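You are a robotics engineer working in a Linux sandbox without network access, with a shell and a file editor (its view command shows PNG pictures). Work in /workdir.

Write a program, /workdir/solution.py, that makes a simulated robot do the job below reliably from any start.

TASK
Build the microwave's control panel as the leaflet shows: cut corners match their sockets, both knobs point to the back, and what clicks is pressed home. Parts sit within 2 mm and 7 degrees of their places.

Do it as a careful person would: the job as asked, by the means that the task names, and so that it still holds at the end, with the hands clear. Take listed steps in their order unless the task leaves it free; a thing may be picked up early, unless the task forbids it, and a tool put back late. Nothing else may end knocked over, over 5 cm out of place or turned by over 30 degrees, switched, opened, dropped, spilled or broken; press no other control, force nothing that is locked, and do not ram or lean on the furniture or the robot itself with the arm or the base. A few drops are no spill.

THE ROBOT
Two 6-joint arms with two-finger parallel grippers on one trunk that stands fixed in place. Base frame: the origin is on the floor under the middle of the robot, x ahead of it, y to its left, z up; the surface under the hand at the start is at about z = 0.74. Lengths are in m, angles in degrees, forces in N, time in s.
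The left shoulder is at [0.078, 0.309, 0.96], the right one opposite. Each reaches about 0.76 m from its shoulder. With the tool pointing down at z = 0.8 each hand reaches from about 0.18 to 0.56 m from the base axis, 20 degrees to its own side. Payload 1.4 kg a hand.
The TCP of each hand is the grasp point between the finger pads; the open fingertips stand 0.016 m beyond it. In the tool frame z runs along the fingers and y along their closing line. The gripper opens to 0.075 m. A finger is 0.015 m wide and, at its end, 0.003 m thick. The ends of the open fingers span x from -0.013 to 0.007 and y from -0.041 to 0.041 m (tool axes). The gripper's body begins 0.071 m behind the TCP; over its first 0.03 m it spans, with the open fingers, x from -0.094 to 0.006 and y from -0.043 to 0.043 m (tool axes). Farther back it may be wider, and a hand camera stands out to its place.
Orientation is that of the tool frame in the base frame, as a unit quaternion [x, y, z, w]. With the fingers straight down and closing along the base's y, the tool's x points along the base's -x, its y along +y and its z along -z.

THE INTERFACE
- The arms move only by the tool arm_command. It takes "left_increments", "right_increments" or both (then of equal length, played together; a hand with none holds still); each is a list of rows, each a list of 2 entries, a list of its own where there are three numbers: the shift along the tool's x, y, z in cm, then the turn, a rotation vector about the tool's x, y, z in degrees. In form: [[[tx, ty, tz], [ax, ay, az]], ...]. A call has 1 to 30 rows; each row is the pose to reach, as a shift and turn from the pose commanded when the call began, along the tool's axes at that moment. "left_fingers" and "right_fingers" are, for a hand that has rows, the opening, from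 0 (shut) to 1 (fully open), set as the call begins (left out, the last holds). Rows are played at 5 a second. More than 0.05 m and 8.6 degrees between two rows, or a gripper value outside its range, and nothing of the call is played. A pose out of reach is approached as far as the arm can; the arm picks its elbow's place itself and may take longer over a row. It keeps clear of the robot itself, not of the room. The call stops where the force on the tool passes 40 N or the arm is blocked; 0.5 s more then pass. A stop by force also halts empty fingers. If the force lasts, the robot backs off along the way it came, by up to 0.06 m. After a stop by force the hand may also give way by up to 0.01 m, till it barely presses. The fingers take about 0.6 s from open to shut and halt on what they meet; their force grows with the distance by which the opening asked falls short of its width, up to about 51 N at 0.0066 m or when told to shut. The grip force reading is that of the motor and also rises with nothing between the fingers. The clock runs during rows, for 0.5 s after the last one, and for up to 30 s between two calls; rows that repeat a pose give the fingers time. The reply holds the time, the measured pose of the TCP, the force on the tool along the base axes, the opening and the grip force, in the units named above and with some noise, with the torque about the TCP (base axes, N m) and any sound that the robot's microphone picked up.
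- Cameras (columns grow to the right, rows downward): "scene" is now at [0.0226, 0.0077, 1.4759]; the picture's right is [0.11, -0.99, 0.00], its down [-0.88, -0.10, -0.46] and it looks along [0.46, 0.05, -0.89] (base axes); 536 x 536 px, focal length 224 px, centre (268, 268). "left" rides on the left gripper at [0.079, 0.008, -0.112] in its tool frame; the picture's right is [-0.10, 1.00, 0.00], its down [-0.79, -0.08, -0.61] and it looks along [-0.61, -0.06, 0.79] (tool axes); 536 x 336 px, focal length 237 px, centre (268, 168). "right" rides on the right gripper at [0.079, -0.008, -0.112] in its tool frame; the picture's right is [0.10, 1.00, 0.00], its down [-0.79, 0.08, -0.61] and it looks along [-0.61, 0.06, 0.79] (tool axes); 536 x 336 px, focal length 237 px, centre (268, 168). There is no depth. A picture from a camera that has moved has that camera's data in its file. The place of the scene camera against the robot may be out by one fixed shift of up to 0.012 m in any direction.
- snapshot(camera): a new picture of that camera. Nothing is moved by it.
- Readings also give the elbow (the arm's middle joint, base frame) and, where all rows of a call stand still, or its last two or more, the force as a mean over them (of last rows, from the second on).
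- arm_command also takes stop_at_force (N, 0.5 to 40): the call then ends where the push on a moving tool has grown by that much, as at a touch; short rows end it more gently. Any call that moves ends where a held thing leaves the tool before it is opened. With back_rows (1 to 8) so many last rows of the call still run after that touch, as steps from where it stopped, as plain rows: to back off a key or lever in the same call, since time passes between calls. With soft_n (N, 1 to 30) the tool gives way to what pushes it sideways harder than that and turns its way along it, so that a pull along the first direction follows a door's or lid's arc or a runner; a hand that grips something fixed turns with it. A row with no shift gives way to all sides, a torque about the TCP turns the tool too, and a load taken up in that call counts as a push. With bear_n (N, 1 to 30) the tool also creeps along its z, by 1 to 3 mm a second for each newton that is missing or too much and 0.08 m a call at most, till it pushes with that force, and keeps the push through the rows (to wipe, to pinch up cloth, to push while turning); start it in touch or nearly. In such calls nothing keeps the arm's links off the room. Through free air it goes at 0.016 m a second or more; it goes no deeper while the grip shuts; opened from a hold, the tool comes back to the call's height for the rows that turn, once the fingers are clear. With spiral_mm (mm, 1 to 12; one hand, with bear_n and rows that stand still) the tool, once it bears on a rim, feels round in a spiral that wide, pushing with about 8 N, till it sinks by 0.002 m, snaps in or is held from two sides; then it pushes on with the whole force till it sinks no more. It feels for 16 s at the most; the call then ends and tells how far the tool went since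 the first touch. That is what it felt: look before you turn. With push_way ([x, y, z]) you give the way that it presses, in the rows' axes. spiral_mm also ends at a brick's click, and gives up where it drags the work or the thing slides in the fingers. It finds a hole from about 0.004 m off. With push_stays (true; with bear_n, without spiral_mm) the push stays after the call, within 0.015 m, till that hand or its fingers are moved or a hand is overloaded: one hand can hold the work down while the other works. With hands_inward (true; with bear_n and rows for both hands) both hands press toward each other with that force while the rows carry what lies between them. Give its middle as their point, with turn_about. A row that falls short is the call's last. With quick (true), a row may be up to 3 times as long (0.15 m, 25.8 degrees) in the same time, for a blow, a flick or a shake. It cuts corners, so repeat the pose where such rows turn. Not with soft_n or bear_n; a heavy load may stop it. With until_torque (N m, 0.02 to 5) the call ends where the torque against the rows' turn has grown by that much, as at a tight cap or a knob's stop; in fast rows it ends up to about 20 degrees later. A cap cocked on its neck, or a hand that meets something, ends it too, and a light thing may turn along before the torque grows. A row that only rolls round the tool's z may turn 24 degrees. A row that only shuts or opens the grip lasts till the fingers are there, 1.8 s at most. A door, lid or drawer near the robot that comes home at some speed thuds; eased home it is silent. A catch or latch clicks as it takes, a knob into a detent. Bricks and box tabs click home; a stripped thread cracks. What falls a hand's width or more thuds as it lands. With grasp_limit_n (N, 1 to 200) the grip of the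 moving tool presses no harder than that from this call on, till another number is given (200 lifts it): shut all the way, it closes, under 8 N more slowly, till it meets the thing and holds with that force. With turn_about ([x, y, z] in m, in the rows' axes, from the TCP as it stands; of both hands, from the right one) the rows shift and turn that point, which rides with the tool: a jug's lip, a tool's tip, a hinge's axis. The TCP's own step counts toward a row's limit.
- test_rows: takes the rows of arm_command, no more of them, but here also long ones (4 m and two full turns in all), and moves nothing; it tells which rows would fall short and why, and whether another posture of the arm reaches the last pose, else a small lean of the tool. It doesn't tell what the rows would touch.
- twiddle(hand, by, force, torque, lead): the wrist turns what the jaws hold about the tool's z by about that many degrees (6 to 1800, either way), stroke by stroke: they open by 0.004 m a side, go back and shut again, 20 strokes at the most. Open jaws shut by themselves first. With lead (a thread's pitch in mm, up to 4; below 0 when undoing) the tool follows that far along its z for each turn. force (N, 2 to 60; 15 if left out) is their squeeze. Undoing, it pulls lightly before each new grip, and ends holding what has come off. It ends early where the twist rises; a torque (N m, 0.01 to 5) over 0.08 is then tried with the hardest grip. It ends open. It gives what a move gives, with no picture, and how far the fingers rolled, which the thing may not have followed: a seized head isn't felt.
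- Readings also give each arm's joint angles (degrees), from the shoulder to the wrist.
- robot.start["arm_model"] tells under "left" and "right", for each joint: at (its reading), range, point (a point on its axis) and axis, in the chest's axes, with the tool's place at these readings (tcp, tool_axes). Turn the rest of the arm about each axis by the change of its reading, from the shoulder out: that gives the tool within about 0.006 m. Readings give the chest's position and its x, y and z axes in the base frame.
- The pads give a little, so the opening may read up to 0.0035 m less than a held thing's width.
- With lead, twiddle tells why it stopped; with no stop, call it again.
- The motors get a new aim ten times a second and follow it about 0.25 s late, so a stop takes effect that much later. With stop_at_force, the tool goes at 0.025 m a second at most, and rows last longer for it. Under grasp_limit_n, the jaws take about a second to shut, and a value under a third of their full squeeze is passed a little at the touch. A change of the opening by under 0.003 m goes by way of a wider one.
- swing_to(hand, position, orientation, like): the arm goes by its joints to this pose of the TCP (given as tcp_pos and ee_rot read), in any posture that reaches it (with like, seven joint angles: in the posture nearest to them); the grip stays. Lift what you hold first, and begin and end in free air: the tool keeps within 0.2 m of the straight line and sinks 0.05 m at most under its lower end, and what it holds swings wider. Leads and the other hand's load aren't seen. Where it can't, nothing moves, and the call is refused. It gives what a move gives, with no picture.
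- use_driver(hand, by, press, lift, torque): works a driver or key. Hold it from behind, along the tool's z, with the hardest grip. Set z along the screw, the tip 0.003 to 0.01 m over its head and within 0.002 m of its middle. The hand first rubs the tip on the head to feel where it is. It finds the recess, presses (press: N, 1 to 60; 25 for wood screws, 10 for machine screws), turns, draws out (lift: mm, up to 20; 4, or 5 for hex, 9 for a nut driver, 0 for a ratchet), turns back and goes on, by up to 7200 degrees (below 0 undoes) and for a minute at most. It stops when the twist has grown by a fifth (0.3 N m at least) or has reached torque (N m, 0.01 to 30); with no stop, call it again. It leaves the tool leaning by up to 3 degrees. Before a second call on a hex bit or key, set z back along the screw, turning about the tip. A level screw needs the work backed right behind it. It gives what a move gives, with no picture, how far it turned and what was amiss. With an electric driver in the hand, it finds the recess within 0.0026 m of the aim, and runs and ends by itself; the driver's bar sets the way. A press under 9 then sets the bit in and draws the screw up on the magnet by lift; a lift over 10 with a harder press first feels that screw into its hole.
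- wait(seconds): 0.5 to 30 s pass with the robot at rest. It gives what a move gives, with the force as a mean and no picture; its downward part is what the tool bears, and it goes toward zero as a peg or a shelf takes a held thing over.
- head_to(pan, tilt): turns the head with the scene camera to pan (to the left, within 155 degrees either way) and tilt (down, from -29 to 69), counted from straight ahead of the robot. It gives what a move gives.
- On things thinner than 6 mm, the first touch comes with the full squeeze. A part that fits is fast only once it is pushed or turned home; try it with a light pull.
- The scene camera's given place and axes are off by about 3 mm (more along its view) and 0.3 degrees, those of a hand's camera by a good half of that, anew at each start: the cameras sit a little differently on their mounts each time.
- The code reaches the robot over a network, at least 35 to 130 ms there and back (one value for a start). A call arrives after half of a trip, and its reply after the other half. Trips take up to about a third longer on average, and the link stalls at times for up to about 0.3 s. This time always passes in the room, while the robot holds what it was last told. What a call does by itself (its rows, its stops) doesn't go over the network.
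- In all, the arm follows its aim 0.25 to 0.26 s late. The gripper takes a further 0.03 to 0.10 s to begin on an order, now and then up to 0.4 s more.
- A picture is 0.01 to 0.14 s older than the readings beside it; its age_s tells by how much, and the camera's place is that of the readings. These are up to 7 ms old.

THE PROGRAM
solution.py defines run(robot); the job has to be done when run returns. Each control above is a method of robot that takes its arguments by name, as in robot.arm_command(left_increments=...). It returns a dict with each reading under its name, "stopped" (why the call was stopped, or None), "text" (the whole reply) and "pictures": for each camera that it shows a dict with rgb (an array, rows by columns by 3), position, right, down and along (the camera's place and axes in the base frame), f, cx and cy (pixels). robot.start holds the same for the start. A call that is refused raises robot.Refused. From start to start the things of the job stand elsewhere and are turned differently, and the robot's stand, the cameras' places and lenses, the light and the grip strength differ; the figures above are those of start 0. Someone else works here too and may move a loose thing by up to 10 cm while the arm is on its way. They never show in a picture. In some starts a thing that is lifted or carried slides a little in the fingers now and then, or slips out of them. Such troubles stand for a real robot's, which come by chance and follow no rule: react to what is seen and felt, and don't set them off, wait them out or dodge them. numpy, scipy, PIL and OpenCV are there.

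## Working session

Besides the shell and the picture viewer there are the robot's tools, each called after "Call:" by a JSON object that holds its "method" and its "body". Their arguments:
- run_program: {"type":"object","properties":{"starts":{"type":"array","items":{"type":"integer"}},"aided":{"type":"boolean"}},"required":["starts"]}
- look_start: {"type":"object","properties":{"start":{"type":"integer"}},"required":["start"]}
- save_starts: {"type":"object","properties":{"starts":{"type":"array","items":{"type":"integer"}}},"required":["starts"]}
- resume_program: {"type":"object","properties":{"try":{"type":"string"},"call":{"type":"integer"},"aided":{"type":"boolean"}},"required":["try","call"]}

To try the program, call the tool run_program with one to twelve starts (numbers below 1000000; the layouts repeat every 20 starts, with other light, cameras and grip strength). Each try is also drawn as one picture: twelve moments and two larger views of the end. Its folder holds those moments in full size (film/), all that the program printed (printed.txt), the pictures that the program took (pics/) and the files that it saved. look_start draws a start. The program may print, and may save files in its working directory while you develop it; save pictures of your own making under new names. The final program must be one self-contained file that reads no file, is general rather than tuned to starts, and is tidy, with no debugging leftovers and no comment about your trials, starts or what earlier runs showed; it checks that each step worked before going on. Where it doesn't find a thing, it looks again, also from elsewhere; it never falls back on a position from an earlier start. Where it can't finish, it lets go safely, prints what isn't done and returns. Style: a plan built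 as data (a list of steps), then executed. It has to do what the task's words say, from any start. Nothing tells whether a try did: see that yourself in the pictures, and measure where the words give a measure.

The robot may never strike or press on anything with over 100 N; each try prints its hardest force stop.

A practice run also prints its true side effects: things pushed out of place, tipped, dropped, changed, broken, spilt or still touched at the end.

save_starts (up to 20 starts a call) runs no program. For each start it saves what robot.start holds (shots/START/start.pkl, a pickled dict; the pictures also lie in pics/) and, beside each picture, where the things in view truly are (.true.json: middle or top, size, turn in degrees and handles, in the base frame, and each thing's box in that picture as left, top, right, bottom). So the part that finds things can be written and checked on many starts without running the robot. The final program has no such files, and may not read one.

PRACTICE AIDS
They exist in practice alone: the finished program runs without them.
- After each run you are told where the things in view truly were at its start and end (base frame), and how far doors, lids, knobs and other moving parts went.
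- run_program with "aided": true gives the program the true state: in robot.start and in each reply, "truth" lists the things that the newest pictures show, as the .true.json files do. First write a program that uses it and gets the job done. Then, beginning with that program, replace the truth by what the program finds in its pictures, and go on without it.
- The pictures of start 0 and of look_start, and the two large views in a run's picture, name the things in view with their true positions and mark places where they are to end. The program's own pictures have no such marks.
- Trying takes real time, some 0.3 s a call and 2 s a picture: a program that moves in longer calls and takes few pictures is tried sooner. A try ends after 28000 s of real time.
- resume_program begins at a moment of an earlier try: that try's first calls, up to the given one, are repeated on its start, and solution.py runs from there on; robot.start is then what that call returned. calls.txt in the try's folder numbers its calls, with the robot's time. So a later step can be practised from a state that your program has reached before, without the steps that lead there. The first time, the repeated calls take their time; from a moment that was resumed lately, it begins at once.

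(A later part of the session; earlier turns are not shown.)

```bash
cd /workdir; cat src/h_planning.py src/i_routes.py
```

```text
# ---------------------------------------------------------------- planning moves

CELL, GRID_CORNER, GRID_SIZE = 1.0, np.array([0.0, -800.0]), (900, 1600)


class Terrain:
    """The height of what stands on the table, each thing widened by a margin."""

    def __init__(self, board, placed, margin=4.0):
        self.heights = np.zeros(GRID_SIZE, 'f4')
        fixed = [] if board is None else [(shape, board) for shape in (BOARD, CLIPS, BOLT_TABS)]
        solids = [apply(T, np.vstack(solid[:2])) for shape, T in [*fixed, *placed] for solid in shape.solids]
        for corners in sorted(solids, key=lambda corners: corners[:, 2].max()):
            outline = (corners[:, None, :2] + disc(2 * margin, corners=8)).reshape(-1, 2)
            cells = np.round((outline - GRID_CORNER)[:, ::-1] / CELL * 8).astype('i4')
            cv2.fillConvexPoly(self.heights, cv2.convexHull(cells), float(corners[:, 2].max()), shift=3)

    def under(self, points):
        cells = np.round((points[..., :2] - GRID_CORNER) / CELL).astype(int).clip(0, np.array(GRID_SIZE) - 1)
        return self.heights[cells[..., 0], cells[..., 1]]

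    def clearance(self, T, points, table=0.0):
        """How far the points of a body at these poses stay above the things, or above the bare table taken at that height."""
        world = apply(T, points)
        heights = self.under(world)
        return (world[..., 2] - np.where(heights > 0, heights, table)).min(-1)


def lattice(*axes):
    return np.stack(np.meshgrid(*axes), -1).reshape(-1, 3).astype(float)


CAMERA_POINTS = [(x, y, z) for x, z in ((74, -106), (88, -103), (102, -121), (84, -137)) for y in (-20, 0, 20)]
HAND_POINTS = np.vstack([CAMERA_POINTS, lattice([10, 30, 50], [-8, 8], [-108]),
                         lattice([-100, -70, -40, -15, 8], [-46, -23, 0, 23, 46], [-64]), lattice([-75, -12], [-30, 30], [-150, -220])])
FINGER_POINTS = np.array([(x, y, z) for z, back, front, thick in ((16, -7, 5, 3.3), (8, -12, 5.5, 4.3), (0, -17, 6, 5.3), (-14, -26, 7, 7),
                          (-26, -41, 7, 12), (-38, -56, 7, 17), (-52, -73, 7, 22))
                          for x in (back, (back + front) / 2, front) for y in (0, thick)], float)
PAD = np.array([(x, 0, z) for z in range(16, 0, -1) for x in np.linspace(-7 - 0.62 * (16 - z), 4.6, 12)])


def finger_points(opening):
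    half = FINGER_POINTS + [0, opening / 2, 0]
    return np.vstack([half, half * [1, -1, 1]])


def hand_points(opening):
    return np.vstack([HAND_POINTS, finger_points(opening)])


def foot_points(kind):
    width, depth = kind.size[:2]
    return lattice(np.linspace(-width / 2, width / 2, int(width / 11) + 2), np.linspace(-depth / 2, depth / 2, int(depth / 11) + 2), [0])


def travel(arm, goal, terrain, opening=None, headroom=26.0):
    """Goes to a pose by the joints, bowed out where the hand would come near the trunk and raised where it or its load would come near something."""
    if arm.leeway(goal) < -4:
        raise Trouble(f'the {arm.side} arm does not reach there')
    ends = np.array([arm.joints, arm.joints_at(goal)])
    count = int(np.abs(ends[1] - ends[0]).max()) + 2
    points = hand_points(arm.opening) if opening is None else np.vstack([hand_points(arm.opening), hand_points(opening)])
    if arm.held is not None:
        points = np.vstack([points, apply(arm.in_hand, foot_points(arm.held.kind))])
    points = (points[:, None] + [(0, 0, 0), (7, 7, 0), (-7, -7, 0), (7, -7, 0), (-7, 7, 0)]).reshape(-1, 3)
    for bow in (0, 8, 16, 28):
        path = np.linspace(*ends, count) + np.outer(np.sin(np.linspace(0, np.pi, count)), [0, 0.6, -1, 0.4, 0, 0]) * bow
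        path[:, 2] = np.maximum(path[:, 2], min(ends[:, 2].min(), 45))
        path = np.vstack([lifted(path, lift_over(terrain, arm, path, points, headroom)), ends[1]])
        roomy = arm.room(path).min() > min(15, arm.room(ends).min() - 3)
        if (roomy or bow == 28) and arm.allows(path[np.linspace(0, count, 13).astype(int)[1:]]):
            return arm.follow(path, opening)
    raise Trouble(f'the {arm.side} arm has no clear way there')


def lift_over(terrain, arm, path, points, headroom):
    """How far to raise the hand along a path so that its points clear the terrain by the headroom, and by half of it near the ends."""
    along = np.r_[0, np.cumsum(np.linalg.norm(np.diff(apply(arm.pose_at(path), points[::20]), axis=0), axis=2).max(1))]
    wanted = np.minimum(headroom, 13 + 0.5 * np.minimum(along, along[-1] - along))
    lift = np.zeros(len(path))
    for _ in range(3):
        lift += np.maximum(0, wanted - terrain.clearance(arm.pose_at(lifted(path, lift)), points))
        lift = (lift - 0.4 * np.maximum(0, np.abs(along - along[:, None]) - 25)).max(1).clip(0, 160)
    return lift


def lifted(joints, height):
    """The joint angles with the hand raised by about that height from the shoulder, keeping its direction."""
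    reach = UPPER_ARM * np.sin(np.radians(joints[:, 1])) + FOREARM * np.sin(np.radians(joints[:, 1] + joints[:, 2] - FOREARM_BEND))
    angle = np.degrees(height / np.maximum(reach, 150))
    joints = joints + np.outer(angle, [0, -1, 0, 1, 0, 0])
    joints[:, 3] = np.minimum(joints[:, 3], JOINT_HIGH[3] - 5)
    return joints


# ---------------------------------------------------------------- choosing grips and places to change grip

PITCHES, FAR_PITCHES = (-20, -6, 8, 16, 23, 30, 37, 43, 48, 53), (43, 48, 52, 54.5, 56.5, 58, 59.5)
SPOTS = lattice(np.arange(250, 680, 40), np.arange(-440, 441, 40), [0])
HOP, HOVER = 1.0, 45.0


def grasp(grip, pitch):
    """The tool pose, in the part's frame, with the pads about the grip's point and the fingertips at their height."""
    R = pointing(grip.heading, pitch)
    pad = PAD @ R.T
    lowest = pad[:, 2].min()
    middle = pad[pad[:, 2] < lowest + 6].mean(0)
    middle += grip.short * turn(2, grip.heading)[:, 0]
    return frame([grip.x - middle[0], -middle[1], grip.tip - lowest], R)


def far_grips(kind):
    """Grips that gain reach by taking a part high up and short of its middle, but never on a slope that would squeeze it away."""
    margin = 12 if kind.period == 360 else 7
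    return [replace(grip, tip=tip, seats=False, short=short)
            for grip, neighbour in zip(kind.grips, kind.grips[1:] + kind.grips[:1]) if kind not in (FUSE, FASCIA)
            for short in {*np.linspace(0, 4 if kind.round else max(0, neighbour.width / 2 - margin), 3)}
            for tip in {grip.tip, max(kind.top - 7, grip.tip), kind.top - 4.5}]


def skews(kind, grip):
    """By which angles the fingers may be set askew; they turn the part as they shut."""
    if kind.round:
        return np.array([0] if grip.seats else [0, -10, 10])
    return np.array([0] if kind in (FUSE, FASCIA) or grip.short else [0, -10, 10, -20, 20, -32, 32])


def strain(arm, T, opening, terrain):
    """What it costs to have the hand at these poses; infinite where it is out of reach or would touch something."""
    cost = np.full(len(T), np.inf)
    index = np.flatnonzero(arm.leeway(T) > 3)
    T = T[index]
    leeway = np.minimum(arm.leeway(T), arm.leeway(raised(T, 30)) + 3)
    body = terrain.clearance(T, HAND_POINTS, -2)
    pitch = np.degrees(np.arcsin(-T[:, 2, 0]))
    room = np.minimum(arm.room(arm.joints_at(T)), arm.room(arm.joints_at(raised(T, HOVER))))
    cramped = np.maximum(0, 230 - apart(T @ frame(-WRIST_TO_TCP), arm.root)) / 100 + np.maximum(0, 1.2 - room / 25)
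    clear = (leeway > 3) & (body > 3) & (room > 3) & (terrain.clearance(T, finger_points(opening), -4) > 0)
    cost[index[clear]] = (((pitch - 19) / 42) ** 2 + np.maximum(0, 1 - leeway / 18) + np.maximum(0, 1 - body / 20) + cramped)[clear]
    return cost


@dataclass(eq=False)
class Hold:
    """A way to hold a part: the arm, the tool's pose in the part's frame, the grip and the cost of going on from there."""
    arm: Arm
    tool: np.ndarray
    grip: Grip
    onward: float = np.inf

    @property
    def pitch(self):
        return np.degrees(np.arcsin(-self.tool[2, 0]))

    @property
    def skew(self):
        return abs(wrap(yaw_of(self.tool) - self.grip.heading, 180))

    @property
    def seats(self):
        """Whether the part can be seated this way; from a flatter hand the camera sees too little."""
        return self.grip.seats and self.pitch < 46

    def likeness(self, other):
        return (other.arm is self.arm and other.grip == self.grip) * (0.4 + 0.4 * (abs(other.pitch - self.pitch) < 4))


class Ground:
    """The table as it is for one part: what else stands there, and the spots where the part could be set down."""

    def __init__(self, bench, kind, others):
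        self.kind = kind
        self.table, self.sockets, self.room = (Terrain(bench.board, others, margin) for margin in (3.0, 0.5, 16.0))

    def free_spots(self):
        spots = frame(SPOTS[:, None], yaw=np.arange(0, self.kind.period, 30)).reshape(-1, 4, 4)
        feet = apply(spots, foot_points(self.kind))
        return spots[((self.room.under(feet) == 0) & (feet[..., 0] > 215) & (feet[..., 0] < 710) & (np.abs(feet[..., 1]) < 520)).all(1)]

    def staging(self, hold, spots):
        tool = raised(hold.tool, max(0, 2 - apply(hold.tool, HAND_POINTS)[:, 2].min()))
        return strain(hold.arm, spots @ tool, min(hold.grip.width + 0.9 * hold.grip.room, FULL_OPENING), self.table)

    def hidden(self, pose, camera):
        """Whether something stands between the camera and the part."""
        line = np.linspace(apply(pose, [0, 0, 0.7 * min(self.kind.size[2], 22)]), camera[:3, 3], 40)
        return (line[:, 2] < self.sockets.under(line)).any()

    def rests(self, hold, origin, spots=None, onward=0.0):
        """The best spots to set the held part down: cost, pose and that it is no seat."""
        spots = self.free_spots() if spots is None else spots
        costs = self.staging(hold, spots) + onward + apart(spots, origin) / 1000
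        return [(costs[i], spots[i], False) for i in np.argsort(costs)[:12] if np.isfinite(costs[i])]


class Routes(Ground):
    """The cheapest ways to bring a part to one of its seats, setting it down on the table to change grip where that helps.

    With no seats given, any free spot is the goal.
    """

    def __init__(self, bench, kind, others, seats=np.empty((0, 4, 4))):
        super().__init__(bench, kind, others)
        self.arms, self.seats, self.spots, self.from_spot = bench.arms, seats, None, None
        self.holds = [Hold(arm, grasp(grip, pitch), grip) for arm in bench.arms for grip in kind.grips for pitch in PITCHES]
        for hold in self.holds:
            hold.onward = self.seating(hold).min(initial=np.inf)

    def seating(self, hold):
        """The cost of each seat with this hold. The fuse is let go on top of its clips."""
        tools = raised(self.seats, 6 * (self.kind is FUSE)) @ hold.tool
        room, price = (11, 3.0) if self.kind in KEYS else (7, 0.0 if self.kind is FUSE else 1.4)
        tight = self.table.clearance(tools, finger_points(hold.grip.width + room)) < 0
        return 1.5 * strain(hold.arm, tools, hold.grip.width + 2.5, self.sockets) + price * tight + (0 if hold.seats else np.inf)

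    def widen(self):
        """Adds the ways that lead over the table."""
        if self.spots is not None:
            return
        self.spots = self.free_spots()
        costs = np.array([self.staging(hold, self.spots) for hold in self.holds])
        onward = np.array([hold.onward for hold in self.holds])
        for _ in range(4):
            self.from_spot = HOP + (costs + onward[:, None]).min(0, initial=np.inf if len(self.seats) else 0)
            onward = np.minimum(onward, (costs + self.from_spot).min(1, initial=np.inf))
        for hold, cost in zip(self.holds, onward):
            hold.onward = cost

    def far_holds(self, thing):
        holds = [Hold(arm, grasp(grip, pitch), grip) for arm in self.arms for grip in far_grips(self.kind) for pitch in FAR_PITCHES]
        holds = [hold for hold in holds if hold.arm.leeway(thing.pose @ frame(yaw=skews(self.kind, hold.grip)) @ hold.tool).max() > 0]
        for hold in holds:
            hold.onward = (self.staging(hold, self.spots) + self.from_spot).min(initial=np.inf) + 0.3
            hold.onward += 2 / (self.kind.top - hold.grip.tip) + hold.grip.short / 18
        return holds

    def picks(self, thing):
        """Ways to take the part up, the best first: cost, hold and opening. Rarer ways are weighed only where the plain ones are poor."""
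        found = self.takes(thing, self.holds)
        if not found or found[0][0] > HOP + 0.3:
            self.widen()
            found = self.takes(thing, self.holds)
        if not found or found[0][0] > HOP + 2.2:
            found = self.takes(thing, self.holds + self.far_holds(thing))
        return found

    def takes(self, thing, holds):
        """Prices these holds at a few skews and openings."""
        found, pose, kind = [], thing.pose, self.kind
        for hold in (hold for hold in holds if np.isfinite(hold.onward)):
            for skew in skews(kind, hold.grip):
                tool, askew = frame(yaw=skew) @ hold.tool, 0 if kind.round else abs(skew)
                for room, price in ((1, 0), (0.7, 0.3), (0.45, 0.8)) if hold.arm.leeway(pose @ tool) > 3 else ():
                    opening = min(hold.grip.width + room * hold.grip.room + 0.3 * askew, FULL_OPENING)
                    cost = strain(hold.arm, (pose @ tool)[None], opening, self.table)[0] + price + (askew / 9) ** 1.3
                    cost += 0.7 * self.hidden(pose, pose @ tool @ hold.arm.given_mount) + sum(map(hold.likeness, thing.tried))
                    found.append((cost + hold.onward, Hold(hold.arm, tool, hold.grip), opening))
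        return sorted((entry for entry in found if np.isfinite(entry[0])), key=lambda entry: entry[0])

    def puts(self, hold, origin):
        """Where to take the held part, the best first: cost, pose and whether that is a seat."""
        found = [(cost, pose, True) for cost, pose in zip(self.seating(hold), self.seats) if np.isfinite(cost)]
        if not found or min(entry[0] for entry in found) > HOP + 0.6:
            self.widen()
            found += self.rests(hold, origin, self.spots, self.from_spot)
        return sorted(found, key=lambda entry: entry[0])
```

```bash
cd /workdir; cat src/j_handling.py
```

```text
# ---------------------------------------------------------------- looking about

CALIBRATION_VIEWS = ((0, -10, 15, 230, 33), (30, -45, 10, 200, 30), (60, 25, 22, 190, 40), (80, 0, 0, 200, 22), (10, -15, 38, 180, 58),
                     (-10, -85, 22, 180, 45), (70, 0, 5, 290, 42), (90, 50, 20, 170, 42))
SURVEY_VIEWS = ((45, 5, 95, 70, 0, 0), (15, 40, 70, 60, 0, 90), (5, 20, 110, 40, -30, 90), (-25, 40, 70, 50, 0, 90), (-35, 10, 120, 50, -30, 90),
                (-50, 0, 100, 75, 0, 0), (-35, 30, 90, 80, 0, -30), (-15, 40, 80, 60, 30, -90), (-25, 40, 70, 50, -30, -60),
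                (-15, 40, 70, 50, -30, -60), (-5, 40, 70, 40, -30, -30), (0, 10, 85, 80, 0, 0))


def placed(things):
    return [(thing.kind.shape, thing.pose) for thing in things]


def terrain_of(bench, margin=4.0):
    held = [arm.held for arm in bench.arms]
    return Terrain(bench.board, placed(thing for thing in bench.things if thing not in held), margin)


def park(bench, arm):
    home = np.array([48 * arm.outward, 0, 100, 65, 0, 0.0])
    if np.abs(arm.joints - home).max() > 6:
        travel(arm, arm.pose_at(home), terrain_of(bench), headroom=50)


def make_way(bench, arm):
    for other in bench.arms:
        if other is not arm:
            park(bench, other)


def viewpoint(arm, target, heading, pitch, distance, lean):
    """The tool pose whose camera sees the target from that distance, on a line that leans so far from the vertical."""
    R = pointing(heading, pitch)
    eye = target + distance * (turn(2, heading) @ turn(1, -lean))[:, 2]
    return frame(eye - R @ arm.mount[:3, 3], R)


def learn_arm(bench, arm, stray):
    """Looks for the board, if it isn't known yet, and then at it from many sides; stray shifts the search along x."""
    s = arm.outward
    for y, heading in ((30, -10), (-60, -25), (120, 0)):
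        if bench.board is None:
            with suppress(Trouble):
                travel(arm, viewpoint(arm, np.array([520 + stray, s * y, 0]), s * heading, 15, 290, 32), terrain_of(bench))
                bench.look(arm)
    for y, heading, pitch, distance, lean in CALIBRATION_VIEWS if bench.board is not None else ():
        poses = (viewpoint(arm, apply(bench.board, [-s * y, 0, 0]), s * heading, pitch + more, distance, min(lean + more, 60))
                 for more in range(0, 30, 5))
        pose = next((pose for pose in poses if arm.leeway(pose) > 8), None)
        if pose is not None:
            with suppress(Trouble):
                travel(arm, pose, terrain_of(bench), headroom=70)
                bench.look(arm)
    park(bench, arm)


def take_bearings(bench):
    """Finds the board and calibrates both arms on it."""
    for arm in bench.arms:
        found = bench.find_mount(arm)
        park(bench, arm)
        if not found:
            bench.find_mount(arm)
    for stray in (0, -40, 40):
        for arm in bench.arms:
            if len(arm.sightings) < 5:
                learn_arm(bench, arm, stray)
    if any(len(arm.sightings) < 5 for arm in bench.arms):
        raise Trouble('the board is not to be seen')
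    bench.board_sigmas = (0.01, 0.01, 0.001)


def look_around(bench, stray=0.0, wanted=lambda: False):
    """Surveys the whole table, or until something that is wanted shows; stray varies the views by some degrees."""
    for arm in bench.arms:
        make_way(bench, arm)
        for joints in SURVEY_VIEWS:
            joints = (joints + bench.rng.uniform(-stray, stray, 6) * [1, 0, 0, 0.3, 0.5, 2]) * arm.outward ** np.array([1, 0, 0, 0, 1, 1])
            with suppress(Trouble):
                travel(arm, arm.pose_at(joints), terrain_of(bench), FULL_OPENING, headroom=70)
                bench.survey(bench.look(arm))
            if wanted():
                return


def views_of(bench, spot, distance, swings):
    """Yields views of a spot from that distance, swung round it by these angles, with the arm that gets there best."""
    arm = min(bench.arms, key=lambda arm: apart(arm.root, spot) + 0.5 * apart(arm.pose, spot))
    make_way(bench, arm)
    toward = np.degrees(np.arctan2(*(spot - arm.root)[1::-1, 3]))
    terrain = terrain_of(bench)
    for swing in swings:
        poses = (viewpoint(arm, spot[:3, 3], toward + swing, pitch, distance, pitch + 18) for pitch in (15, 25, 35, 0, 45, -15))
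        pose = next((pose for pose in poses if arm.leeway(pose) > 5 and terrain.clearance(pose, hand_points(FULL_OPENING)) > 15
                     and reachable(arm, pose, 0)), None)
        if pose is not None:
            travel(arm, pose, terrain, FULL_OPENING, headroom=40)
            yield bench.look(arm, learn=False)


# ---------------------------------------------------------------- taking up and setting down

SLIDES = np.vstack([lattice([0], [0, 4, 8], [-18, -8, 8, 18]), lattice([0], [-3, 0, 3, 6, 9, 12], [0]), lattice([-2.5, 2.5], [0], [0])])


def spread(*sigmas):
    return np.diag(np.array(sigmas, float) ** 2)


def along_sight(eye, pose, sigma):
    """The covariance of a shift of the pose along the line of sight."""
    ray = np.r_[unit(apply(inv(pose), eye)), 0, 0, 0]
    return sigma ** 2 * np.outer(ray, ray)


def sight_shift(camera, pose, height):
    """The shift along the line of sight that raises a part by that height."""
    sight = pose[:3, 3] - camera[:3, 3]
    return sight * height / sight[2]


def refine(view, camera, kind, pose, doubt, blockers=(), blur=0.6):
    """Updates a part's pose of that covariance from a picture taken at that camera pose; its size there may be off by blur pixels.

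    The fit's support is not a number where too little of the part shows.
    """
    T = inv(camera) @ pose
    size_bias = along_sight(camera[:3, 3], pose, blur * T[2, 3] ** 2 / (view.focus * kind.size[:2].mean()))
    prior = np.linalg.inv(doubt)
    fit = fit_edges(view, kind.shape, T, prior, blockers, bias=size_bias + spread(0.05, 0.05, 0.05, 0.5, 0.5, 0.1))
    if kind in KNOBS:
        fit.pose = by_pointer(view, kind, fit.pose, 24)
    return Fit(camera @ fit.pose, prior + fit.information, fit.support if fit.count > 30 else np.nan, fit.count, fit.evidence)


def nearest_turn(kind, pose, like):
    """The same placing of a symmetric part, turned to be closest to another."""
    angle = yaw_of(like) - yaw_of(pose)
    return pose @ frame(yaw=angle - wrap(angle, kind.period))


def reachable(arm, T, height):
    path = np.vstack([np.linspace(arm.joints, arm.joints_at(raised(T, height + 60)), 5)[1:], arm.joints_at(raised(T, np.array([height, 0]))),
                      arm.joints_at(frame([-8, 0, -6]) @ T)])
    return arm.allows(path)


def rise(arm, height):
    """Lifts the hand straight up, or as nearly so as the arm reaches."""
    T = raised(arm.pose, height)
    if arm.leeway(T) > 0:
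        arm.glide(T, learn=False)
    else:
        arm.follow(lifted(arm.joints[None], np.array([height])), pace=0.6, learn=False)
    if height > 20:
        arm.realign()


def inspect(bench, arm, thing):
    """Looks at a loose part from close by. Returns the view, and by how much the part is turned against what was known."""
    kind, view = thing.kind, bench.look(arm)
    if thing.askew:
        fit = refine(view, view.pose, kind, thing.pose, spread(1.5, 1.5, 1.5, 4, 4, 4), bench.around(view, thing))
    else:
        fit = recognise(view, kind, thing.pose, bench.around(view, thing))
    pose, support = nearest_turn(kind, fit.pose, thing.pose), fit.support
    note('  inspect', pose[:3, 3], yaw_of(pose), support, truth_at(pose, 25))  #D
    if not support > 0.6:
        bench.forget(thing, thing.pose)
        bench.survey(view)
        raise Trouble(f'the {kind.name} is not where it was')
    before, thing.pose, thing.score, thing.distance = thing.pose, pose, support, 200
    return view, gap(before, pose)[5]


def pick(bench, thing, choices):
    """Takes a part up in the first of these ways that the robot allows, and returns the hold as it turned out."""
    kind = thing.kind
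    for cost, hold, opening in choices[:30]:
        make_way(bench, hold.arm)
        if reachable(hold.arm, thing.pose @ hold.tool, HOVER):
            break
        thing.tried += (hold,)
    else:
        raise Trouble(f'no hand can take the {kind.name}')
    arm = hold.arm
    note('PICK', kind.name, thing.pose[:2, 3], yaw_of(thing.pose), arm.side, 'cost', cost, 'width', hold.grip.width, 'opening', opening, 'short', hold.grip.short, 'tip', hold.grip.tip, 'pitch', np.degrees(np.arcsin(-hold.tool[2, 0])), 'heading', wrap(yaw_of(thing.pose @ hold.tool) - 180))  #D
    travel(arm, raised(thing.pose @ hold.tool, HOVER), terrain_of(bench), opening)
    view, turned = inspect(bench, arm, thing)
    if kind.round and not hold.seats:
        hold.tool = frame(yaw=-turned) @ hold.tool
    elif abs(turned) > 12:
        raise Trouble(f'the {kind.name} lies another way round')
    thing.tried += (hold,)
    doubt = along_sight(view.pose[:3, 3], thing.pose, 1.0 if view.anchored else 2.0) + spread(0.5, 0.5, 0.3, 0.6, 0.6, 2)
    pose = first = view.to_arm @ thing.pose
    slack = 1.1 if hold.seats or kind in (FUSE, FASCIA) else min(2.5, (kind.top - hold.grip.tip) / 3)

    def tool():
        steady = frame(yaw=yaw_of(first) - yaw_of(pose)) if kind.round else np.eye(4)
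        return (pose if thing.askew else level(pose, pose[2, 3])) @ steady @ hold.tool

    def follow_up(motion):
        view = bench.look(arm, anchor=False)
        fit = refine(view, view.pose, kind, pose, doubt + motion, bench.around(view, thing))
        note('  track', gap(pose, fit.pose), fit.support, 'z', fit.pose[2, 3], 'tool', gap(fit.pose @ hold.tool, arm.pose))  #D
        if fit.support < 0.4:
            raise Trouble(f'lost sight of the {kind.name}')
        return fit.pose, fit.doubt

    arm.settle(raised(tool(), 14), 2.5, 4)
    pose, doubt = follow_up(spread(0.5, 0.5, 0.3, 0.1, 0.1, 0.3))
    for _ in range(3):
        arm.settle(tool(), 1.8, slack)
        pose, doubt = follow_up(spread(0.4, 0.4, 0.25, 0.1, 0.1, 0.3))
        miss = arm.pose[:3, 3] - tool()[:3, 3]
        if np.hypot(*miss[:2]) < 2.5 and abs(miss[2]) < slack + 0.4:
            break
    if miss[2] > 4:
        raise Trouble(f'the fingers do not get down beside the {kind.name}')
    if hold.grip.width < 10:
        arm.work([(2, raised(tool(), -2), 0 * UP), (2, raised(tool(), -2), -UP)], PAD[0])
        note('NOTE table', apply(arm.pose, PAD)[:, 2].min() - pose[2, 3])  #D
        pose = frame(0.8 * sight_shift(arm.pose @ arm.mount, pose, np.clip(apply(arm.pose, PAD)[:, 2].min() - pose[2, 3], -3, 2))) @ pose
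    arm.grip(0)
    note('  gripped', arm.opening, arm.reply[f'{arm.side}_grasp_force'])  #D
    grip, skew = hold.grip, 0 if kind.round else hold.skew
    excess = arm.opening + 1.3 - grip.width
    if not -3.5 < excess < 3.5 + 0.25 * skew:
        raise Trouble(f'the fingers missed the {kind.name}')
    jammed = skew > 5 and excess > 1.6
    if jammed:
        grip = replace(grip, width=grip.width + excess, seats=False)
    arm.held, arm.in_hand = thing, pinched(grip, inv(arm.pose) @ pose, turns=not (kind.round or jammed))
    arm.hand_doubt = in_pads(arm, np.eye(4), 0.8, 0.3, 0.8, 0.4, 1.0, 0.4) + doubt * np.outer(*2 * [[1, 1, 1, 0, 0, 0]])
    arm.hand_doubt[5, 5] += 25 * kind.round
    arm.hand_doubt[2, 2] -= 0.55
    thing.askew = False
    check_hold(bench, arm, bench.look(arm, anchor=False), 0.6)
    rise(arm, 25)
    check_hold(bench, arm, bench.look(arm, anchor=False), 0.6)
    return Hold(arm, inv(arm.in_hand), grip)


def pinched(grip, in_hand, turns):
    """Where shutting fingers leave a part: upright midway between the pads and, if it turns, with its sides flat against them."""
    centre = frame([grip.x, 0, grip.tip + 3])
    T = in_hand @ centre
    across = T[1, :3] * [1, 1, 0]
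    across = T[:3, :3] @ unit(np.round(across) if turns else across)
    axis = np.cross(across, [0, 1, 0])
    return frame(T[:3, 3] * [1, 0, 1], rot(unit(axis) * np.degrees(np.arcsin(np.linalg.norm(axis)))) @ T[:3, :3]) @ inv(centre)


def in_pads(arm, axes, *sigmas):
    """The covariance of the held part's pose for these spreads of a shift and turn between the pads, along axes of the tool."""
    across = carry_over(inv(arm.in_hand) @ frame([0, 0, 11]) @ axes)
    return across @ spread(*sigmas) @ across.T


def check_hold(bench, arm, view, blur=2.5):
    """Measures anew how the part sits in the hand; it may have slid down, or turned about the line between the pads."""
    kind, blockers = arm.held.kind, bench.around(view, arm.held)
    if arm.opening < EMPTY:
        raise Trouble(f'the {kind.name} slipped out')
    plumb = frame(R=turn(1, np.degrees(np.arctan2(-arm.pose[2, 0], -arm.pose[2, 2]))))
    doubt = arm.hand_doubt + in_pads(arm, plumb, 0.12, 0.08, 0.5, 0.05, 0.6, 0.05) + spread(0, 0, 0, 0, 0, kind.round)
    best = refine(view, arm.mount, kind, arm.in_hand, doubt, blockers, blur)
    if best.support < 0.78 and kind is not FUSE:
        doubt, pads = doubt + in_pads(arm, plumb, 0.7, 0.1, 2, 0.1, 3, 0.1), frame([0, 0, 11]) @ plumb

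        def plausibility(fit):
            aside, _, drop, _, swing, _ = gap(inv(fit.pose) @ pads, inv(arm.in_hand) @ pads)
            return fit.evidence - 0.012 * abs(swing) - 0.04 * abs(aside) - 0.03 * max(0, drop - 8) - 0.01 * max(0, -drop)

        others = [refine(view, arm.mount, kind, pads @ nudge([aside, 0, drop, 0, swing, 0]) @ inv(pads) @ arm.in_hand, doubt, blockers)
                  for aside, drop, swing in SLIDES]
        others = [fit for fit in others if fit.support > 0 and apply(inv(fit.pose), PAD)[:, 2].min() < kind.top]
        best = max([best, *others], key=lambda fit: plausibility(fit) + 0.05 * (fit is best))
    note('  in hand', gap(arm.in_hand, best.pose), best.support, 'opening', arm.opening)  #D
    if np.abs(gap(arm.in_hand, best.pose) / [1, 1, 1, 3, 3, 3]).max() > 1.6: note('NOTE slid', np.round(gap(arm.in_hand, best.pose)).astype(int).tolist(), best.support)  #D
    if best.support < 0.42:
        raise Shifted(f'the {kind.name} has shifted in the fingers')
    arm.in_hand, arm.hand_doubt = best.pose, best.doubt


def let_go(bench, hold, pose):
    """Opens the fingers halfway to whatever stands beside them and rises straight up, leaving the part at that pose."""
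    arm, terrain = hold.arm, terrain_of(bench, margin=0.3)
    tool = raised(pose @ inv(arm.in_hand), 2)
    free = next((more for more in range(2, 28) if terrain.clearance(tool, finger_points(hold.grip.width + more), -9) < 0), 28)
    if arm.load.any():
        arm.relax()
    arm.held.pose, arm.held = pose, None
    arm.grip(min(hold.grip.width + np.clip(free / 2, 4, 0.7 * hold.grip.room), FULL_OPENING))
    rise(arm, 32)


def put(bench, hold, spot):
    """Sets the held part down on the table, even if it no longer shows how it sits in the hand."""
    arm = hold.arm
    note('PUT', spot[:2, 3], yaw_of(spot))  #D
    travel(arm, raised(spot, 20) @ inv(arm.in_hand), terrain_of(bench))
    view = bench.look(arm)
    with suppress(Shifted):
        check_hold(bench, arm, view)
    down = view.to_arm @ spot @ inv(arm.in_hand)
    arm.work([(3, raised(down, 4), 0 * UP), (3, raised(down, -2), 0 * UP), (3, raised(down, -2), -2 * UP)], foot_of(hold))
    note('  down', gap(view.to_arm @ spot, arm.pose @ arm.in_hand))  #D
    let_go(bench, hold, level(inv(view.to_arm) @ arm.pose @ arm.in_hand))


def foot_of(hold):
    """The point of the held part's foot that lies under the fingers, in the tool's frame."""
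    return apply(hold.arm.in_hand, [hold.grip.x, 0, 0])
```

```bash
cd /workdir; cat src/k_seating.py
```

```text
# ---------------------------------------------------------------- seating parts

BESIDE_BOARD = np.array([0, -65, 48.0])


@dataclass(eq=False)
class Step:
    """One part of the leaflet.

    x: its place along the board; foot: its foot's height over the board when home; entry: that height when it first meets its seat;
    way: how it is brought in; press: where it is pressed till it clicks, if it does; plug: the size of what has to mate.
    """
    kind: Kind
    x: float
    foot: float
    entry: float
    way: callable
    press: tuple = None
    plug: tuple = None

    def seats(self, board):
        return board @ frame([self.x, 0, self.foot], yaw=np.arange(0, 360, self.kind.period))


def shove(pose, down=0.0, along=(0, 0), rows=2):
    """A stroke: the part goes to the pose while it is pressed down and pushed sideways."""
    return rows, pose, np.array([*along, -down], float)


class Seating:
    """A held part over its seat. Poses and forces are given in the seat's frame."""

    def __init__(self, bench, hold, step, goal):
        self.bench, self.hold, self.arm, self.step, self.goal = bench, hold, hold.arm, step, goal
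        self.mouth, self.view, self.clicks = step.entry - step.foot, None, clicks(bench)

    def tool(self, pose):
        return self.view.to_arm @ self.goal @ pose @ inv(self.arm.in_hand)

    @property
    def part(self):
        """Where the part is by the arm's readings."""
        return inv(self.view.to_arm @ self.goal) @ self.arm.pose @ self.arm.in_hand

    @property
    def miss(self):
        return gap(frame(), self.part)

    def look(self, learn=False):
        earlier, self.view = self.view, self.bench.look(self.arm, learn=learn)
        if earlier is not None and earlier.anchored and not self.view.anchored and not learn:
            self.view.to_arm, self.view.anchored = earlier.to_arm, True
        check_hold(self.bench, self.arm, self.view)
        note('  MISS', self.view.anchored, self.miss, truth_at(self.goal))  #D

    def hover(self, pose, within=1.5):
        for _ in range(3):
            self.arm.settle(self.tool(pose), within / 1.5, 2.5)
            self.look()
            if apart(self.part, pose) + abs(np.radians(gap(pose, self.part)[5])) * self.step.kind.size[0] / 5 < within:
                break

    def work(self, *strokes):
        self.arm.work([(rows, self.tool(pose), self.goal[:3, :3] @ force) for rows, pose, force in strokes], foot_of(self.hold))
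        note('   felt', strokes[-1][2], self.miss)  #D

    def land(self, pose, force):
        """Comes down by position, and pushes only once it must be in touch: a push into free air would carry the soft arm aside."""
        self.work(shove(raised(pose, 1)), shove(raised(pose, -2)), shove(raised(pose, -2), force))

    def lift_off(self):
        self.arm.relax()
        rise(self.arm, max(4, self.mouth + 6 - self.miss[2]))

    def gauge(self):
        """Corrects the part's distance from the camera, knowing that its foot rests on the seat's mouth."""
        part = self.part
        shift = sight_shift(part @ inv(self.arm.in_hand) @ self.arm.mount, raised(part, 8), self.mouth - part[2, 3])
        note('  gauge', -np.sign(shift[2]) * np.linalg.norm(shift))  #D
        if np.linalg.norm(shift) < 4.5:
            self.arm.in_hand = self.arm.in_hand @ inv(part) @ frame(0.7 * shift) @ part

    def clicked(self):
        return clicks(self.bench) > self.clicks

    def is_in(self):
        miss = self.miss
        return -4 < miss[2] < 0.5 * self.mouth and np.hypot(*miss[:2]) < 3.5


def clicks(bench):
    """How many parts are clicked home, going by the sounds of those that went in and those that came out again."""
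    return bench.sounds.count('snap') - bench.sounds.count('pop')


def corner_first(seating, sense, offset):
    """Dips one corner, slides it against the seat's walls and then stands the part up, so that errors of some mm don't matter."""
    step, arm, mouth = seating.step, seating.arm, seating.mouth
    plug = np.array(step.plug or step.kind.size[:2])
    corners = unit(disc(2, corners=8)) if step.kind.round else rect(2, 2)
    dip = 3.0 if step.kind.round else np.clip(0.11 * plug.min(), 1.5, 3.0)
    terrain = terrain_of(seating.bench, margin=1.0)

    def canted(corner, back, height=0.0):
        slope = np.degrees(np.arctan(np.minimum(dip / plug, 0.22))) * corner
        return nudge([*(-sense * back * corner), mouth + height, -slope[1], slope[0], 0])

    def awkwardness(corner):
        tool = seating.tool(canted(corner, offset))
        squeeze = terrain.clearance(raised(inv(seating.view.to_arm) @ tool, 1), hand_points(arm.opening + 1.5)) < 0
        return 3 * squeeze + sense * unit(corner) @ inv(arm.in_hand)[:2, 0]

    corners = [corner for corner in corners if arm.leeway(seating.tool(canted(corner, offset, 6))) > 0]
    for corner in (4 * sorted(corners, key=awkwardness))[:4]:
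        note(' way', corner)  #D
        along = sense * unit(corner)
        seating.hover(canted(corner, offset, 6))
        seating.land(canted(corner, offset), 2.2)
        for push in (1.0, 1.8, 2.6):
            seating.work(shove(canted(corner, -0.6, -2), 2.2, push * along, 3))
            if seating.miss[:2] @ along > 4:
                break
        else:
            seating.work(shove(frame([0, 0, mouth - 3]), 3, 1.5 * along, 4), shove(frame(), 6, rows=4), shove(frame(), 6),
                         shove(frame(), 2, rows=3))
        if seating.clicked():
            return True
        seating.look()
        if seating.is_in():
            return True
        if np.hypot(*seating.miss[:2]) < 6 and tilt_of(seating.part) < 4:
            seating.gauge()
        seating.lift_off()
    return False


def into_socket(seating):
    return corner_first(seating, 1, 2.6)


def over_peg(seating):
    return corner_first(seating, -1, 1.7 if seating.step.kind.round else 2.0)


def onto_clips(seating):
    """Lays the fuse into the mouths of its clips, with the fingers between the two."""
    for _ in range(6):
        seating.hover(frame([0, 0, seating.mouth + 5]), 1.2)
        seating.land(frame([0, 0, seating.mouth]), 1.5)
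        seating.arm.relax()
        seating.look()
        x, y, z = seating.miss[:3] - [0, 0, seating.mouth]
        note('NOTE lay', x, y, z)  #D
        if abs(x) < 1.3 and abs(y) < 3 and z < 4:
            return True
        seating.lift_off()
    return False


def onto_posts(seating):
    """Lowers the fascia over the shafts; once they are through, the pointed posts lead it on while it is wiggled and pressed."""
    def heights():
        return apply(seating.part, POSTS)[:, 2]

    seating.arm.glide(seating.tool(frame(BESIDE_BOARD * UP)))
    seating.arm.settle(seating.tool(frame([0, 0, 32])), 2, 3)
    wiggled = 0
    for aim in ((0, 0), (0, 0), *disc(2.2, corners=4), *disc(3.4, corners=6)):
        note(' way', aim)  #D
        seating.hover(frame([*aim, seating.mouth + 9]), 1.0)
        seating.land(frame([*aim, seating.mouth + 1]), 1.0)
        seating.look()
        if heights().mean() < seating.mouth + 1.2:
            for force, twist in ((2.5, 0), (3.5, 0.4), (3.5, -0.4), (6, 0.4), (6, -0.4), (9, 0)):
                seating.work(shove(frame([0, 0, heights().mean() - 2], yaw=twist), force, rows=4))
                note('    ends', heights())  #D
                if heights().max() < 6.5:
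                    return True
            seating.look()  #D
            wiggled += 1
        seating.lift_off()
        if wiggled == 2:
            break
    return False


def seat(bench, hold, step, goal):
    """Brings the held part into its seat and lets it go."""
    arm, seating = hold.arm, Seating(bench, hold, step, goal)
    note('SEAT', yaw_of(goal), 'pitch', np.degrees(np.arcsin(-hold.tool[2, 0])), 'heading', wrap(yaw_of(goal @ hold.tool) - 180), 'leeway', arm.leeway(goal @ hold.tool), 'tip', apply(hold.tool, PAD)[:, 2].min())  #D
    travel(arm, goal @ frame(BESIDE_BOARD if step.kind is FASCIA else [0, 0, seating.mouth + 16]) @ inv(arm.in_hand), terrain_of(bench))
    seating.look(learn=True)
    if not step.way(seating):
        raise Trouble(f'the {step.kind.name} does not go in')
    for force in (13, 20) if step.press and step.kind is not FUSE else ():
        if not seating.clicked():
            seating.work(shove(frame(), force, rows=5), shove(frame(), force), shove(frame(), 2, rows=4))
    arm.held.fitted = True
    let_go(bench, hold, goal)


def hand_for(bench, tools, opening, terrain):
    """The arm that takes one of these tool poses most easily, and the index of that pose."""
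    costs = np.array([strain(arm, raised(tools, 3), opening, terrain) + np.abs(gap(arm.pose, tools)[:, 3:]).sum(1) / 300
                      + (apart(arm.pose, tools) > 100) for arm in bench.arms])
    for side, i in np.column_stack(np.unravel_index(np.argsort(costs, None)[:8], costs.shape)):
        arm = bench.arms[side]
        make_way(bench, arm)
        if np.isfinite(costs[side, i]) and reachable(arm, tools[i], 20):
            return arm, i
    raise Trouble('no hand reaches there')


def poke(bench, thing, point, forces=(10, 17, 24)):
    """Presses on a part with the shut fingertips, harder and harder till something clicks."""
    headings = (-30, 0, 30) if thing.kind is FUSE else range(-90, 91, 30)
    tools = np.array([grasp(Grip(0, heading, 0, 0), pitch) for heading in headings for pitch in PITCHES])
    tips = np.array([PAD[(PAD @ tool[2, :3]).argmin()] for tool in tools])
    tools = frame(apply(thing.pose, point) - apply(tools, tips[:, None])[:, 0]) @ tools
    arm, i = hand_for(bench, tools, 0, terrain_of(bench, margin=1.0))
    note('POKE', thing.kind.name, arm.side, 'pitch', np.degrees(np.arcsin(-tools[i][2, 0])), 'heading', wrap(yaw_of(tools[i]) - 180))  #D
    travel(arm, raised(tools[i], 22), terrain_of(bench), 0)
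    tool, before = bench.look(arm, learn=False).to_arm @ tools[i], clicks(bench)
    proud = 4.7 if thing.kind is FUSE else 1.5
    arm.settle(raised(tool, proud + 5), 0.9, 2.5)
    try:
        arm.work([(3, raised(tool, proud - 3), 0 * UP), (2, raised(tool, proud - 3), -3 * UP)], tips[i])
        for force in forces:
            note('  poked', force, arm.pose[:3, 3] - tool[:3, 3])  #D
            if clicks(bench) > before or apart(arm.pose, tool) > 5:
                break
            arm.work([(5, tool, -force * UP), (1, tool, -force * UP)], tips[i])
        arm.relax()
    except Stopped:
        pass
    rise(arm, 30)


def centre_fuse(bench, fuse):
    """Shuts the fingers round the fuse's ends and its clips together, as low as the end stops allow, which sets it between them."""
    tools = fuse.pose @ np.array([grasp(Grip(0, heading, 32, 1.9), pitch) for heading in (0, 180) for pitch in PITCHES])
    arm, i = hand_for(bench, tools, 43, terrain_of(bench, margin=1.0))
    note('NOTE centre')  #D
    travel(arm, raised(tools[i], 22), terrain_of(bench), 43)
    tool = bench.look(arm, learn=False).to_arm @ tools[i]
    for higher in (0, 1.1, 2.2, 3.3):
        arm.settle(raised(tool, higher), 1.5, 0.7)
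        arm.relax()
        arm.grip(0)
        width = arm.opening
        note('NOTE width', arm.opening, arm.pose[2, 3] - tool[2, 3])  #D
        arm.grip(43)
        if width < 32.5:
            break
    rise(arm, 30)


def how_it_sits(bench, views, step, thing):
    """The pose of a part that has been let go in its seat, and the fit's support. It may lean, or lie on the seat's mouth."""
    kind, mouth = thing.kind, step.entry - step.foot
    if kind is FUSE:
        doubt, starts = spread(0.3, 2, 0.5, 3, 0.1, 1), [frame([0, y, z]) for y in (0, -3, 3) for z in (0, mouth)]
    else:
        leans = [(angle * x, angle * y) for angle in (9, 18, 30) for x, y in ((1, 0), (0, 1), (-1, 0), (0, -1)) if kind is not FASCIA]
        doubt = spread(0.7, 0.7, 1.5, 3, 3, 2)
        starts = [frame(), frame([0, 0, mouth])] + [frame([0, 0, 6]) @ nudge([0, 0, 0, *lean, 0]) @ frame([0, 0, -6]) for lean in leans]
    found = []
    for start in starts:
        pose, known, supports = thing.pose @ start, doubt, []
        for view in views:
            fit = refine(view, view.pose, kind, pose, known, bench.around(view, thing), 2.5)
            pose, known = fit.pose, fit.doubt
            supports += [] if np.isnan(fit.support) else [fit.support]
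        found.append((pose, np.mean(supports or 0)))
    bonus = 0.0 if kind is FUSE else 0.1
    pose, support = max(found, key=lambda entry: entry[1] + bonus * (entry is found[0]))
    note('  AFTER', kind.name, len(views), gap(thing.pose, pose), support, found[0][1], truth_at(thing.pose))  #D
    return pose, support
```

```bash
cd /workdir; cat src/l_job.py src/m_run.py
```

```text
# ---------------------------------------------------------------- the job

PLAN = [
    Step(FUSE, -18, 5.1, 9.8, onto_clips, press=(0, 0, 6)),
    Step(BUZZER, 50, 0, RIM, into_socket, press=(0, 0, 13)),
    Step(RELAY, -74, 0, RIM, into_socket, press=(0, 0, 16.5)),
    Step(DISPLAY, -114, 0, RIM, into_socket, press=(0, 0, 17)),
    Step(TIMER, 14, 0, RIM, into_socket),
    Step(SELECTOR, -44, 0, RIM, into_socket),
    Step(SWITCH, 74, 0, RIM, into_socket, press=(0, 0, 15.5)),
    Step(SWITCH, 98, 0, RIM, into_socket, press=(0, 0, 15.5)),
    Step(PLUNGER, 126, 0, RIM, into_socket),
    Step(START_KEY, 98, 9, 13.4, over_peg, plug=(12, 20)),
    Step(STOP_KEY, 74, 9, 13.4, over_peg, plug=(12, 20)),
    Step(FASCIA, 0, 7.5, 18, onto_posts, press=(-15, 0, 16)),
    Step(BEZEL, -114, 20.4, 23.5, into_socket, press=(0, 0, 3.4), plug=(42.8, 18.3)),
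    Step(SMALL_KNOB, -44, 24.5, 34, over_peg, press=(0, 0, 17), plug=(6, 6)),
    Step(LARGE_KNOB, 14, 24.5, 34, over_peg, press=(0, 0, 17), plug=(6, 6)),
]
COVER = [step.kind for step in PLAN].index(FASCIA)


def look_at(bench, spot, wanted):
    """Surveys a spot on the table from close by and from several sides, until something that is wanted shows."""
    for view in views_of(bench, level(spot), 260, (0, 45, -45)):
        bench.survey(view)
        if wanted():
            return


def find(bench, kind):
    """The likeliest loose part of that kind; if none is known, it is looked for where it was last, among surplus sightings, and everywhere."""
    def candidates():
        return [thing for thing in bench.loose() if thing.kind is kind]

    if kind in bench.missed:
        spot = bench.missed.pop(kind)
        if not any(apart(thing.pose, spot) < 120 and thing.score > 0.6 for thing in candidates()):
            look_at(bench, spot, lambda: any(apart(thing.pose, spot) < 120 for thing in candidates()))
    for thing in sorted(bench.loose(), key=worth):
        if not candidates() and sum(other.kind is thing.kind for other in bench.loose()) > bench.lacks(thing.kind):
            thing.score = min(thing.score, 0.3)
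            look_at(bench, thing.pose, candidates)
    if not candidates():
        look_around(bench, 10, candidates)
    if not candidates():
        raise Trouble(f'the {kind.name} is nowhere to be seen')
    return max(candidates(), key=worth)


def others_than(bench, thing):
    return placed(other for other in bench.things if other is not thing)


def first_reachable(hold, choices):
    for _, pose, is_seat in choices:
        if reachable(hold.arm, pose @ hold.tool, 25):
            return pose, is_seat
    raise Trouble('the hand can take its part nowhere')


def clear_the_way(bench, thing, seats):
    """Moves aside the loose part that stands most in the way of the hand."""
    movable = [other for other in bench.loose() if other is not thing and other.kind.grips and apart(other.pose, thing.pose) < 280]
    ways = Routes(bench, thing.kind, placed(other for other in bench.things if other not in (thing, *movable)), seats).picks(thing)
    if not ways or not movable:
        raise Trouble(f'no hand can take the {thing.kind.name}')
    _, hold, opening = ways[0]
    blocker = min(movable, key=lambda other: Terrain(None, placed([other])).clearance(thing.pose @ hold.tool, hand_points(opening))
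                  + apart(other.pose, thing.pose) / 1000)
    routes = Routes(bench, blocker.kind, others_than(bench, blocker) + [(ELBOW_ROOM, level(thing.pose @ hold.tool))])
    hold = pick(bench, blocker, routes.picks(blocker))
    put(bench, hold, first_reachable(hold, routes.puts(hold, blocker.pose))[0])


def bring(bench, step, thing):
    """Takes a part to its seat, changing grip on the table as often as needed."""
    seats = step.seats(bench.board)
    for _ in range(6):
        routes = Routes(bench, step.kind, others_than(bench, thing), seats)
        choices = routes.picks(thing)
        if not choices:
            clear_the_way(bench, thing, seats)
            continue
        hold = pick(bench, thing, choices)
        pose, is_seat = first_reachable(hold, routes.puts(hold, thing.pose))
        if is_seat:
            return seat(bench, hold, step, pose)
        put(bench, hold, pose)
    raise Trouble(f'the {step.kind.name} comes no nearer to its seat')


def set_down(bench, arm):
    """Puts a held part on the nearest free spot of the table."""
    kind, here = arm.held.kind, arm.pose @ arm.in_hand
    hold = Hold(arm, inv(arm.in_hand), min(kind.grips, key=lambda grip: abs(grip.width - arm.opening)))
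    put(bench, hold, first_reachable(hold, Ground(bench, kind, others_than(bench, arm.held)).rests(hold, here))[0])


def free_hand(bench, arm):
    if arm.held is not None and arm.opening > EMPTY:
        arm.relax()
        rise(arm, 25)
        set_down(bench, arm)
    elif arm.held is not None:
        bench.forget(arm.held, arm.pose @ arm.in_hand)
        arm.held = None
    if terrain_of(bench).clearance(arm.pose, hand_points(arm.opening)) < 15:
        arm.grip(min(arm.opening + 6, FULL_OPENING))
        rise(arm, 35)
    arm.realign()


def recover(bench):
    """Gets the hands empty and clear after trouble, and tells whether they are empty."""
    for arm in bench.arms:
        for _ in range(4):
            try:
                free_hand(bench, arm)
                break
            except Trouble as trouble:
                print(f'While freeing the {arm.side} hand: {trouble}.')
                note('TROUBLE', 'in recovery:', trouble)  #D
    return all(arm.held is None for arm in bench.arms)


def fitted_in(bench, step):
    return next((thing for thing in bench.things if thing.fitted and thing.kind is step.kind
                 and apart(thing.pose, step.seats(bench.board)[0]) < 5), None)


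def sits_right(step, thing, pose, support):
    miss = np.abs(gap(thing.pose, pose))
    if thing.kind is FUSE:
        return support > 0.55 and miss[0] < 2.5
    return support > 0.55 and np.hypot(*miss[:2]) < 1.8 and miss[2] < 2.6 and np.hypot(*miss[3:5]) < 5.5 and miss[5] < 6.5


def examine(bench, step, thing):
    """How far a part in its seat is off. If a look from several sides bears out that it sits wrong, it counts as loose again."""
    arm = min(bench.arms, key=lambda arm: apart(arm.pose, thing.pose))
    views = [bench.look(arm, learn=False)] if apart(arm.pose, thing.pose) < 45 else []
    pose, support = how_it_sits(bench, views, step, thing) if views else (thing.pose, 0.0)
    if not sits_right(step, thing, pose, support):
        views = list(views_of(bench, raised(thing.pose, 12), 185, (-40, 40)))
        pose, support = how_it_sits(bench, views, step, thing)
    if not sits_right(step, thing, pose, support):
        thing.fitted, thing.askew, thing.pose = False, True, pose
        if support < 0.55:
            bench.forget(thing, pose)
        raise Trouble(f'the {thing.kind.name} does not sit right')
    return gap(thing.pose, pose)


def unlatched(bench):
    """How many of the fitted parts that click are not clicked home."""
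    return sum(step.press is not None and fitted_in(bench, step) is not None for step in PLAN) - clicks(bench) - len(bench.silent)


def latch_fuse(bench, step, fuse):
    """Presses the fuse in once it is seen to lie between the end stops. If nothing ever clicks, the clips are empty."""
    for _ in range(3):
        examine(bench, step, fuse)
        for _ in range(3):
            centre_fuse(bench, fuse)
            if abs(examine(bench, step, fuse)[1]) < 0.7:
                break
        poke(bench, fuse, step.press)
        if unlatched(bench) <= 0 and abs(examine(bench, step, fuse)[1]) < 1.5:
            return
    if unlatched(bench) > 0:
        bench.forget(fuse, fuse.pose)
    raise Trouble('the fuse does not go home')


def make_fast(bench, step):
    """Checks a part that has been let go and presses it till it clicks, and after it any neighbour that was heard to come out."""
    thing = fitted_in(bench, step)
    if thing.kind is FUSE:
        latch_fuse(bench, step, thing)
    elif step.press is None or thing.kind in KNOBS:
        examine(bench, step, thing)
    covered = fitted_in(bench, PLAN[COVER]) is not None
    for other in sorted(PLAN[COVER:] if covered else PLAN, key=lambda other: abs(other.x - step.x)):
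        if unlatched(bench) > 0 and other.press is not None and fitted_in(bench, other) is not None:
            examine(bench, other, fitted_in(bench, other))
            poke(bench, fitted_in(bench, other), other.press)
    if unlatched(bench) > 0:
        note('NOTE UNLATCHED')  #D
        bench.silent += [step.kind] * unlatched(bench)


def review(bench, steps):
    """Goes over the parts that merely rest in their seats, as the hands may have brushed them since."""
    for step in steps:
        if step.press is None or step.kind in KNOBS or fitted_in(bench, step) is None:
            carry_out(bench, step)


def carry_out(bench, step):
    for _ in range(7):
        try:
            if fitted_in(bench, step) is None:
                if step is PLAN[COVER]:
                    review(bench, PLAN[:COVER])
                bring(bench, step, find(bench, step.kind))
            make_fast(bench, step)
            return
        except Trouble as trouble:
            print(f'Taking up the {step.kind.name} again: {trouble}.')
            note('TROUBLE', trouble)  #D
            if not recover(bench):
                break
    raise Trouble(f'the {step.kind.name} could not be fitted')


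def withdraw(bench):
    """Empties the hands and takes them clear of the work."""
    recover(bench)
    for arm in bench.arms:
        with suppress(Trouble):
            park(bench, arm)


def run(robot):
    bench = Bench(robot)
    try:
        take_bearings(bench)
        look_around(bench)
        checkpoint(bench)  #D
        for step in PLAN:
            carry_out(bench, step)
            checkpoint(bench)  #D
        review(bench, PLAN[COVER:])
    except Trouble as trouble:
        print(f'Giving up: {trouble}.')
    withdraw(bench)
    undone = [f'the {step.kind.name} is not fitted' for step in PLAN if fitted_in(bench, step) is None]
    undone += [f'a click is missing after fitting the {kind.name}' for kind in bench.silent]
    print('Not done: ' + '; '.join(undone) + '.' if undone else 'The panel is built.')
```

```bash
cd /workdir; ls runs/041_start119 runs/041_start119/pics | head -30; ls runs/041_start119/pics/*.png | wc -l; sed -n 120,180p runs/041_start119/calls.txt | cut -c1-170
```

```text
runs/041_start119:
calls.txt
film
film.png
pics
printed.txt
solution.py

runs/041_start119/pics:
000_left.json
000_left.png
000_right.json
000_right.png
000_scene.json
000_scene.png
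001_left.json
001_left.png
004_right.json
004_right.png
010_left.json
010_left.png
014_left.json
014_left.png
018_left.json
018_left.png
023_left.json
023_left.png
027_left.json
027_left.png
031_left.json
54
120 170.4 s test_rows
121 174.8 s arm_command
122 174.9 s snapshot
123 175.5 s test_rows
124 178.7 s arm_command
125 178.8 s snapshot
126 179.9 s test_rows
127 184.3 s arm_command
128 184.4 s snapshot
129 185.3 s test_rows
130 189.3 s arm_command
131 189.4 s snapshot
132 189.7 s test_rows
133 191.5 s arm_command
134 191.6 s snapshot
135 191.8 s test_rows
136 193.8 s arm_command
137 193.8 s snapshot
138 194.2 s test_rows
139 197.5 s arm_command
140 197.5 s snapshot
141 198.2 s test_rows
142 201.4 s arm_command
143 201.5 s test_rows
144 201.6 s test_rows
145 205.2 s arm_command
146 205.3 s snapshot
147 207.7 s arm_command
148 207.7 s snapshot
149 209.3 s arm_command
150 209.4 s snapshot
151 211.2 s arm_command
152 212.8 s arm_command
153 214.4 s arm_command
154 215.5 s test_rows
155 215.6 s test_rows
156 217.2 s arm_command
157 217.3 s snapshot
158 218.5 s test_rows
159 218.6 s test_rows
160 222.9 s arm_command
161 223.0 s snapshot
162 224.4 s test_rows
163 224.4 s test_rows
164 228.0 s arm_command
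165 228.0 s snapshot
166 229.7 s test_rows
167 229.8 s test_rows
168 231.2 s arm_command
169 231.3 s snapshot
170 233.3 s test_rows
171 233.4 s test_rows
172 234.2 s arm_command
173 234.2 s snapshot
174 235.4 s test_rows
175 235.5 s test_rows
176 238.9 s arm_command
177 239.0 s snapshot
178 243.2 s test_rows
179 246.6 s arm_command
```

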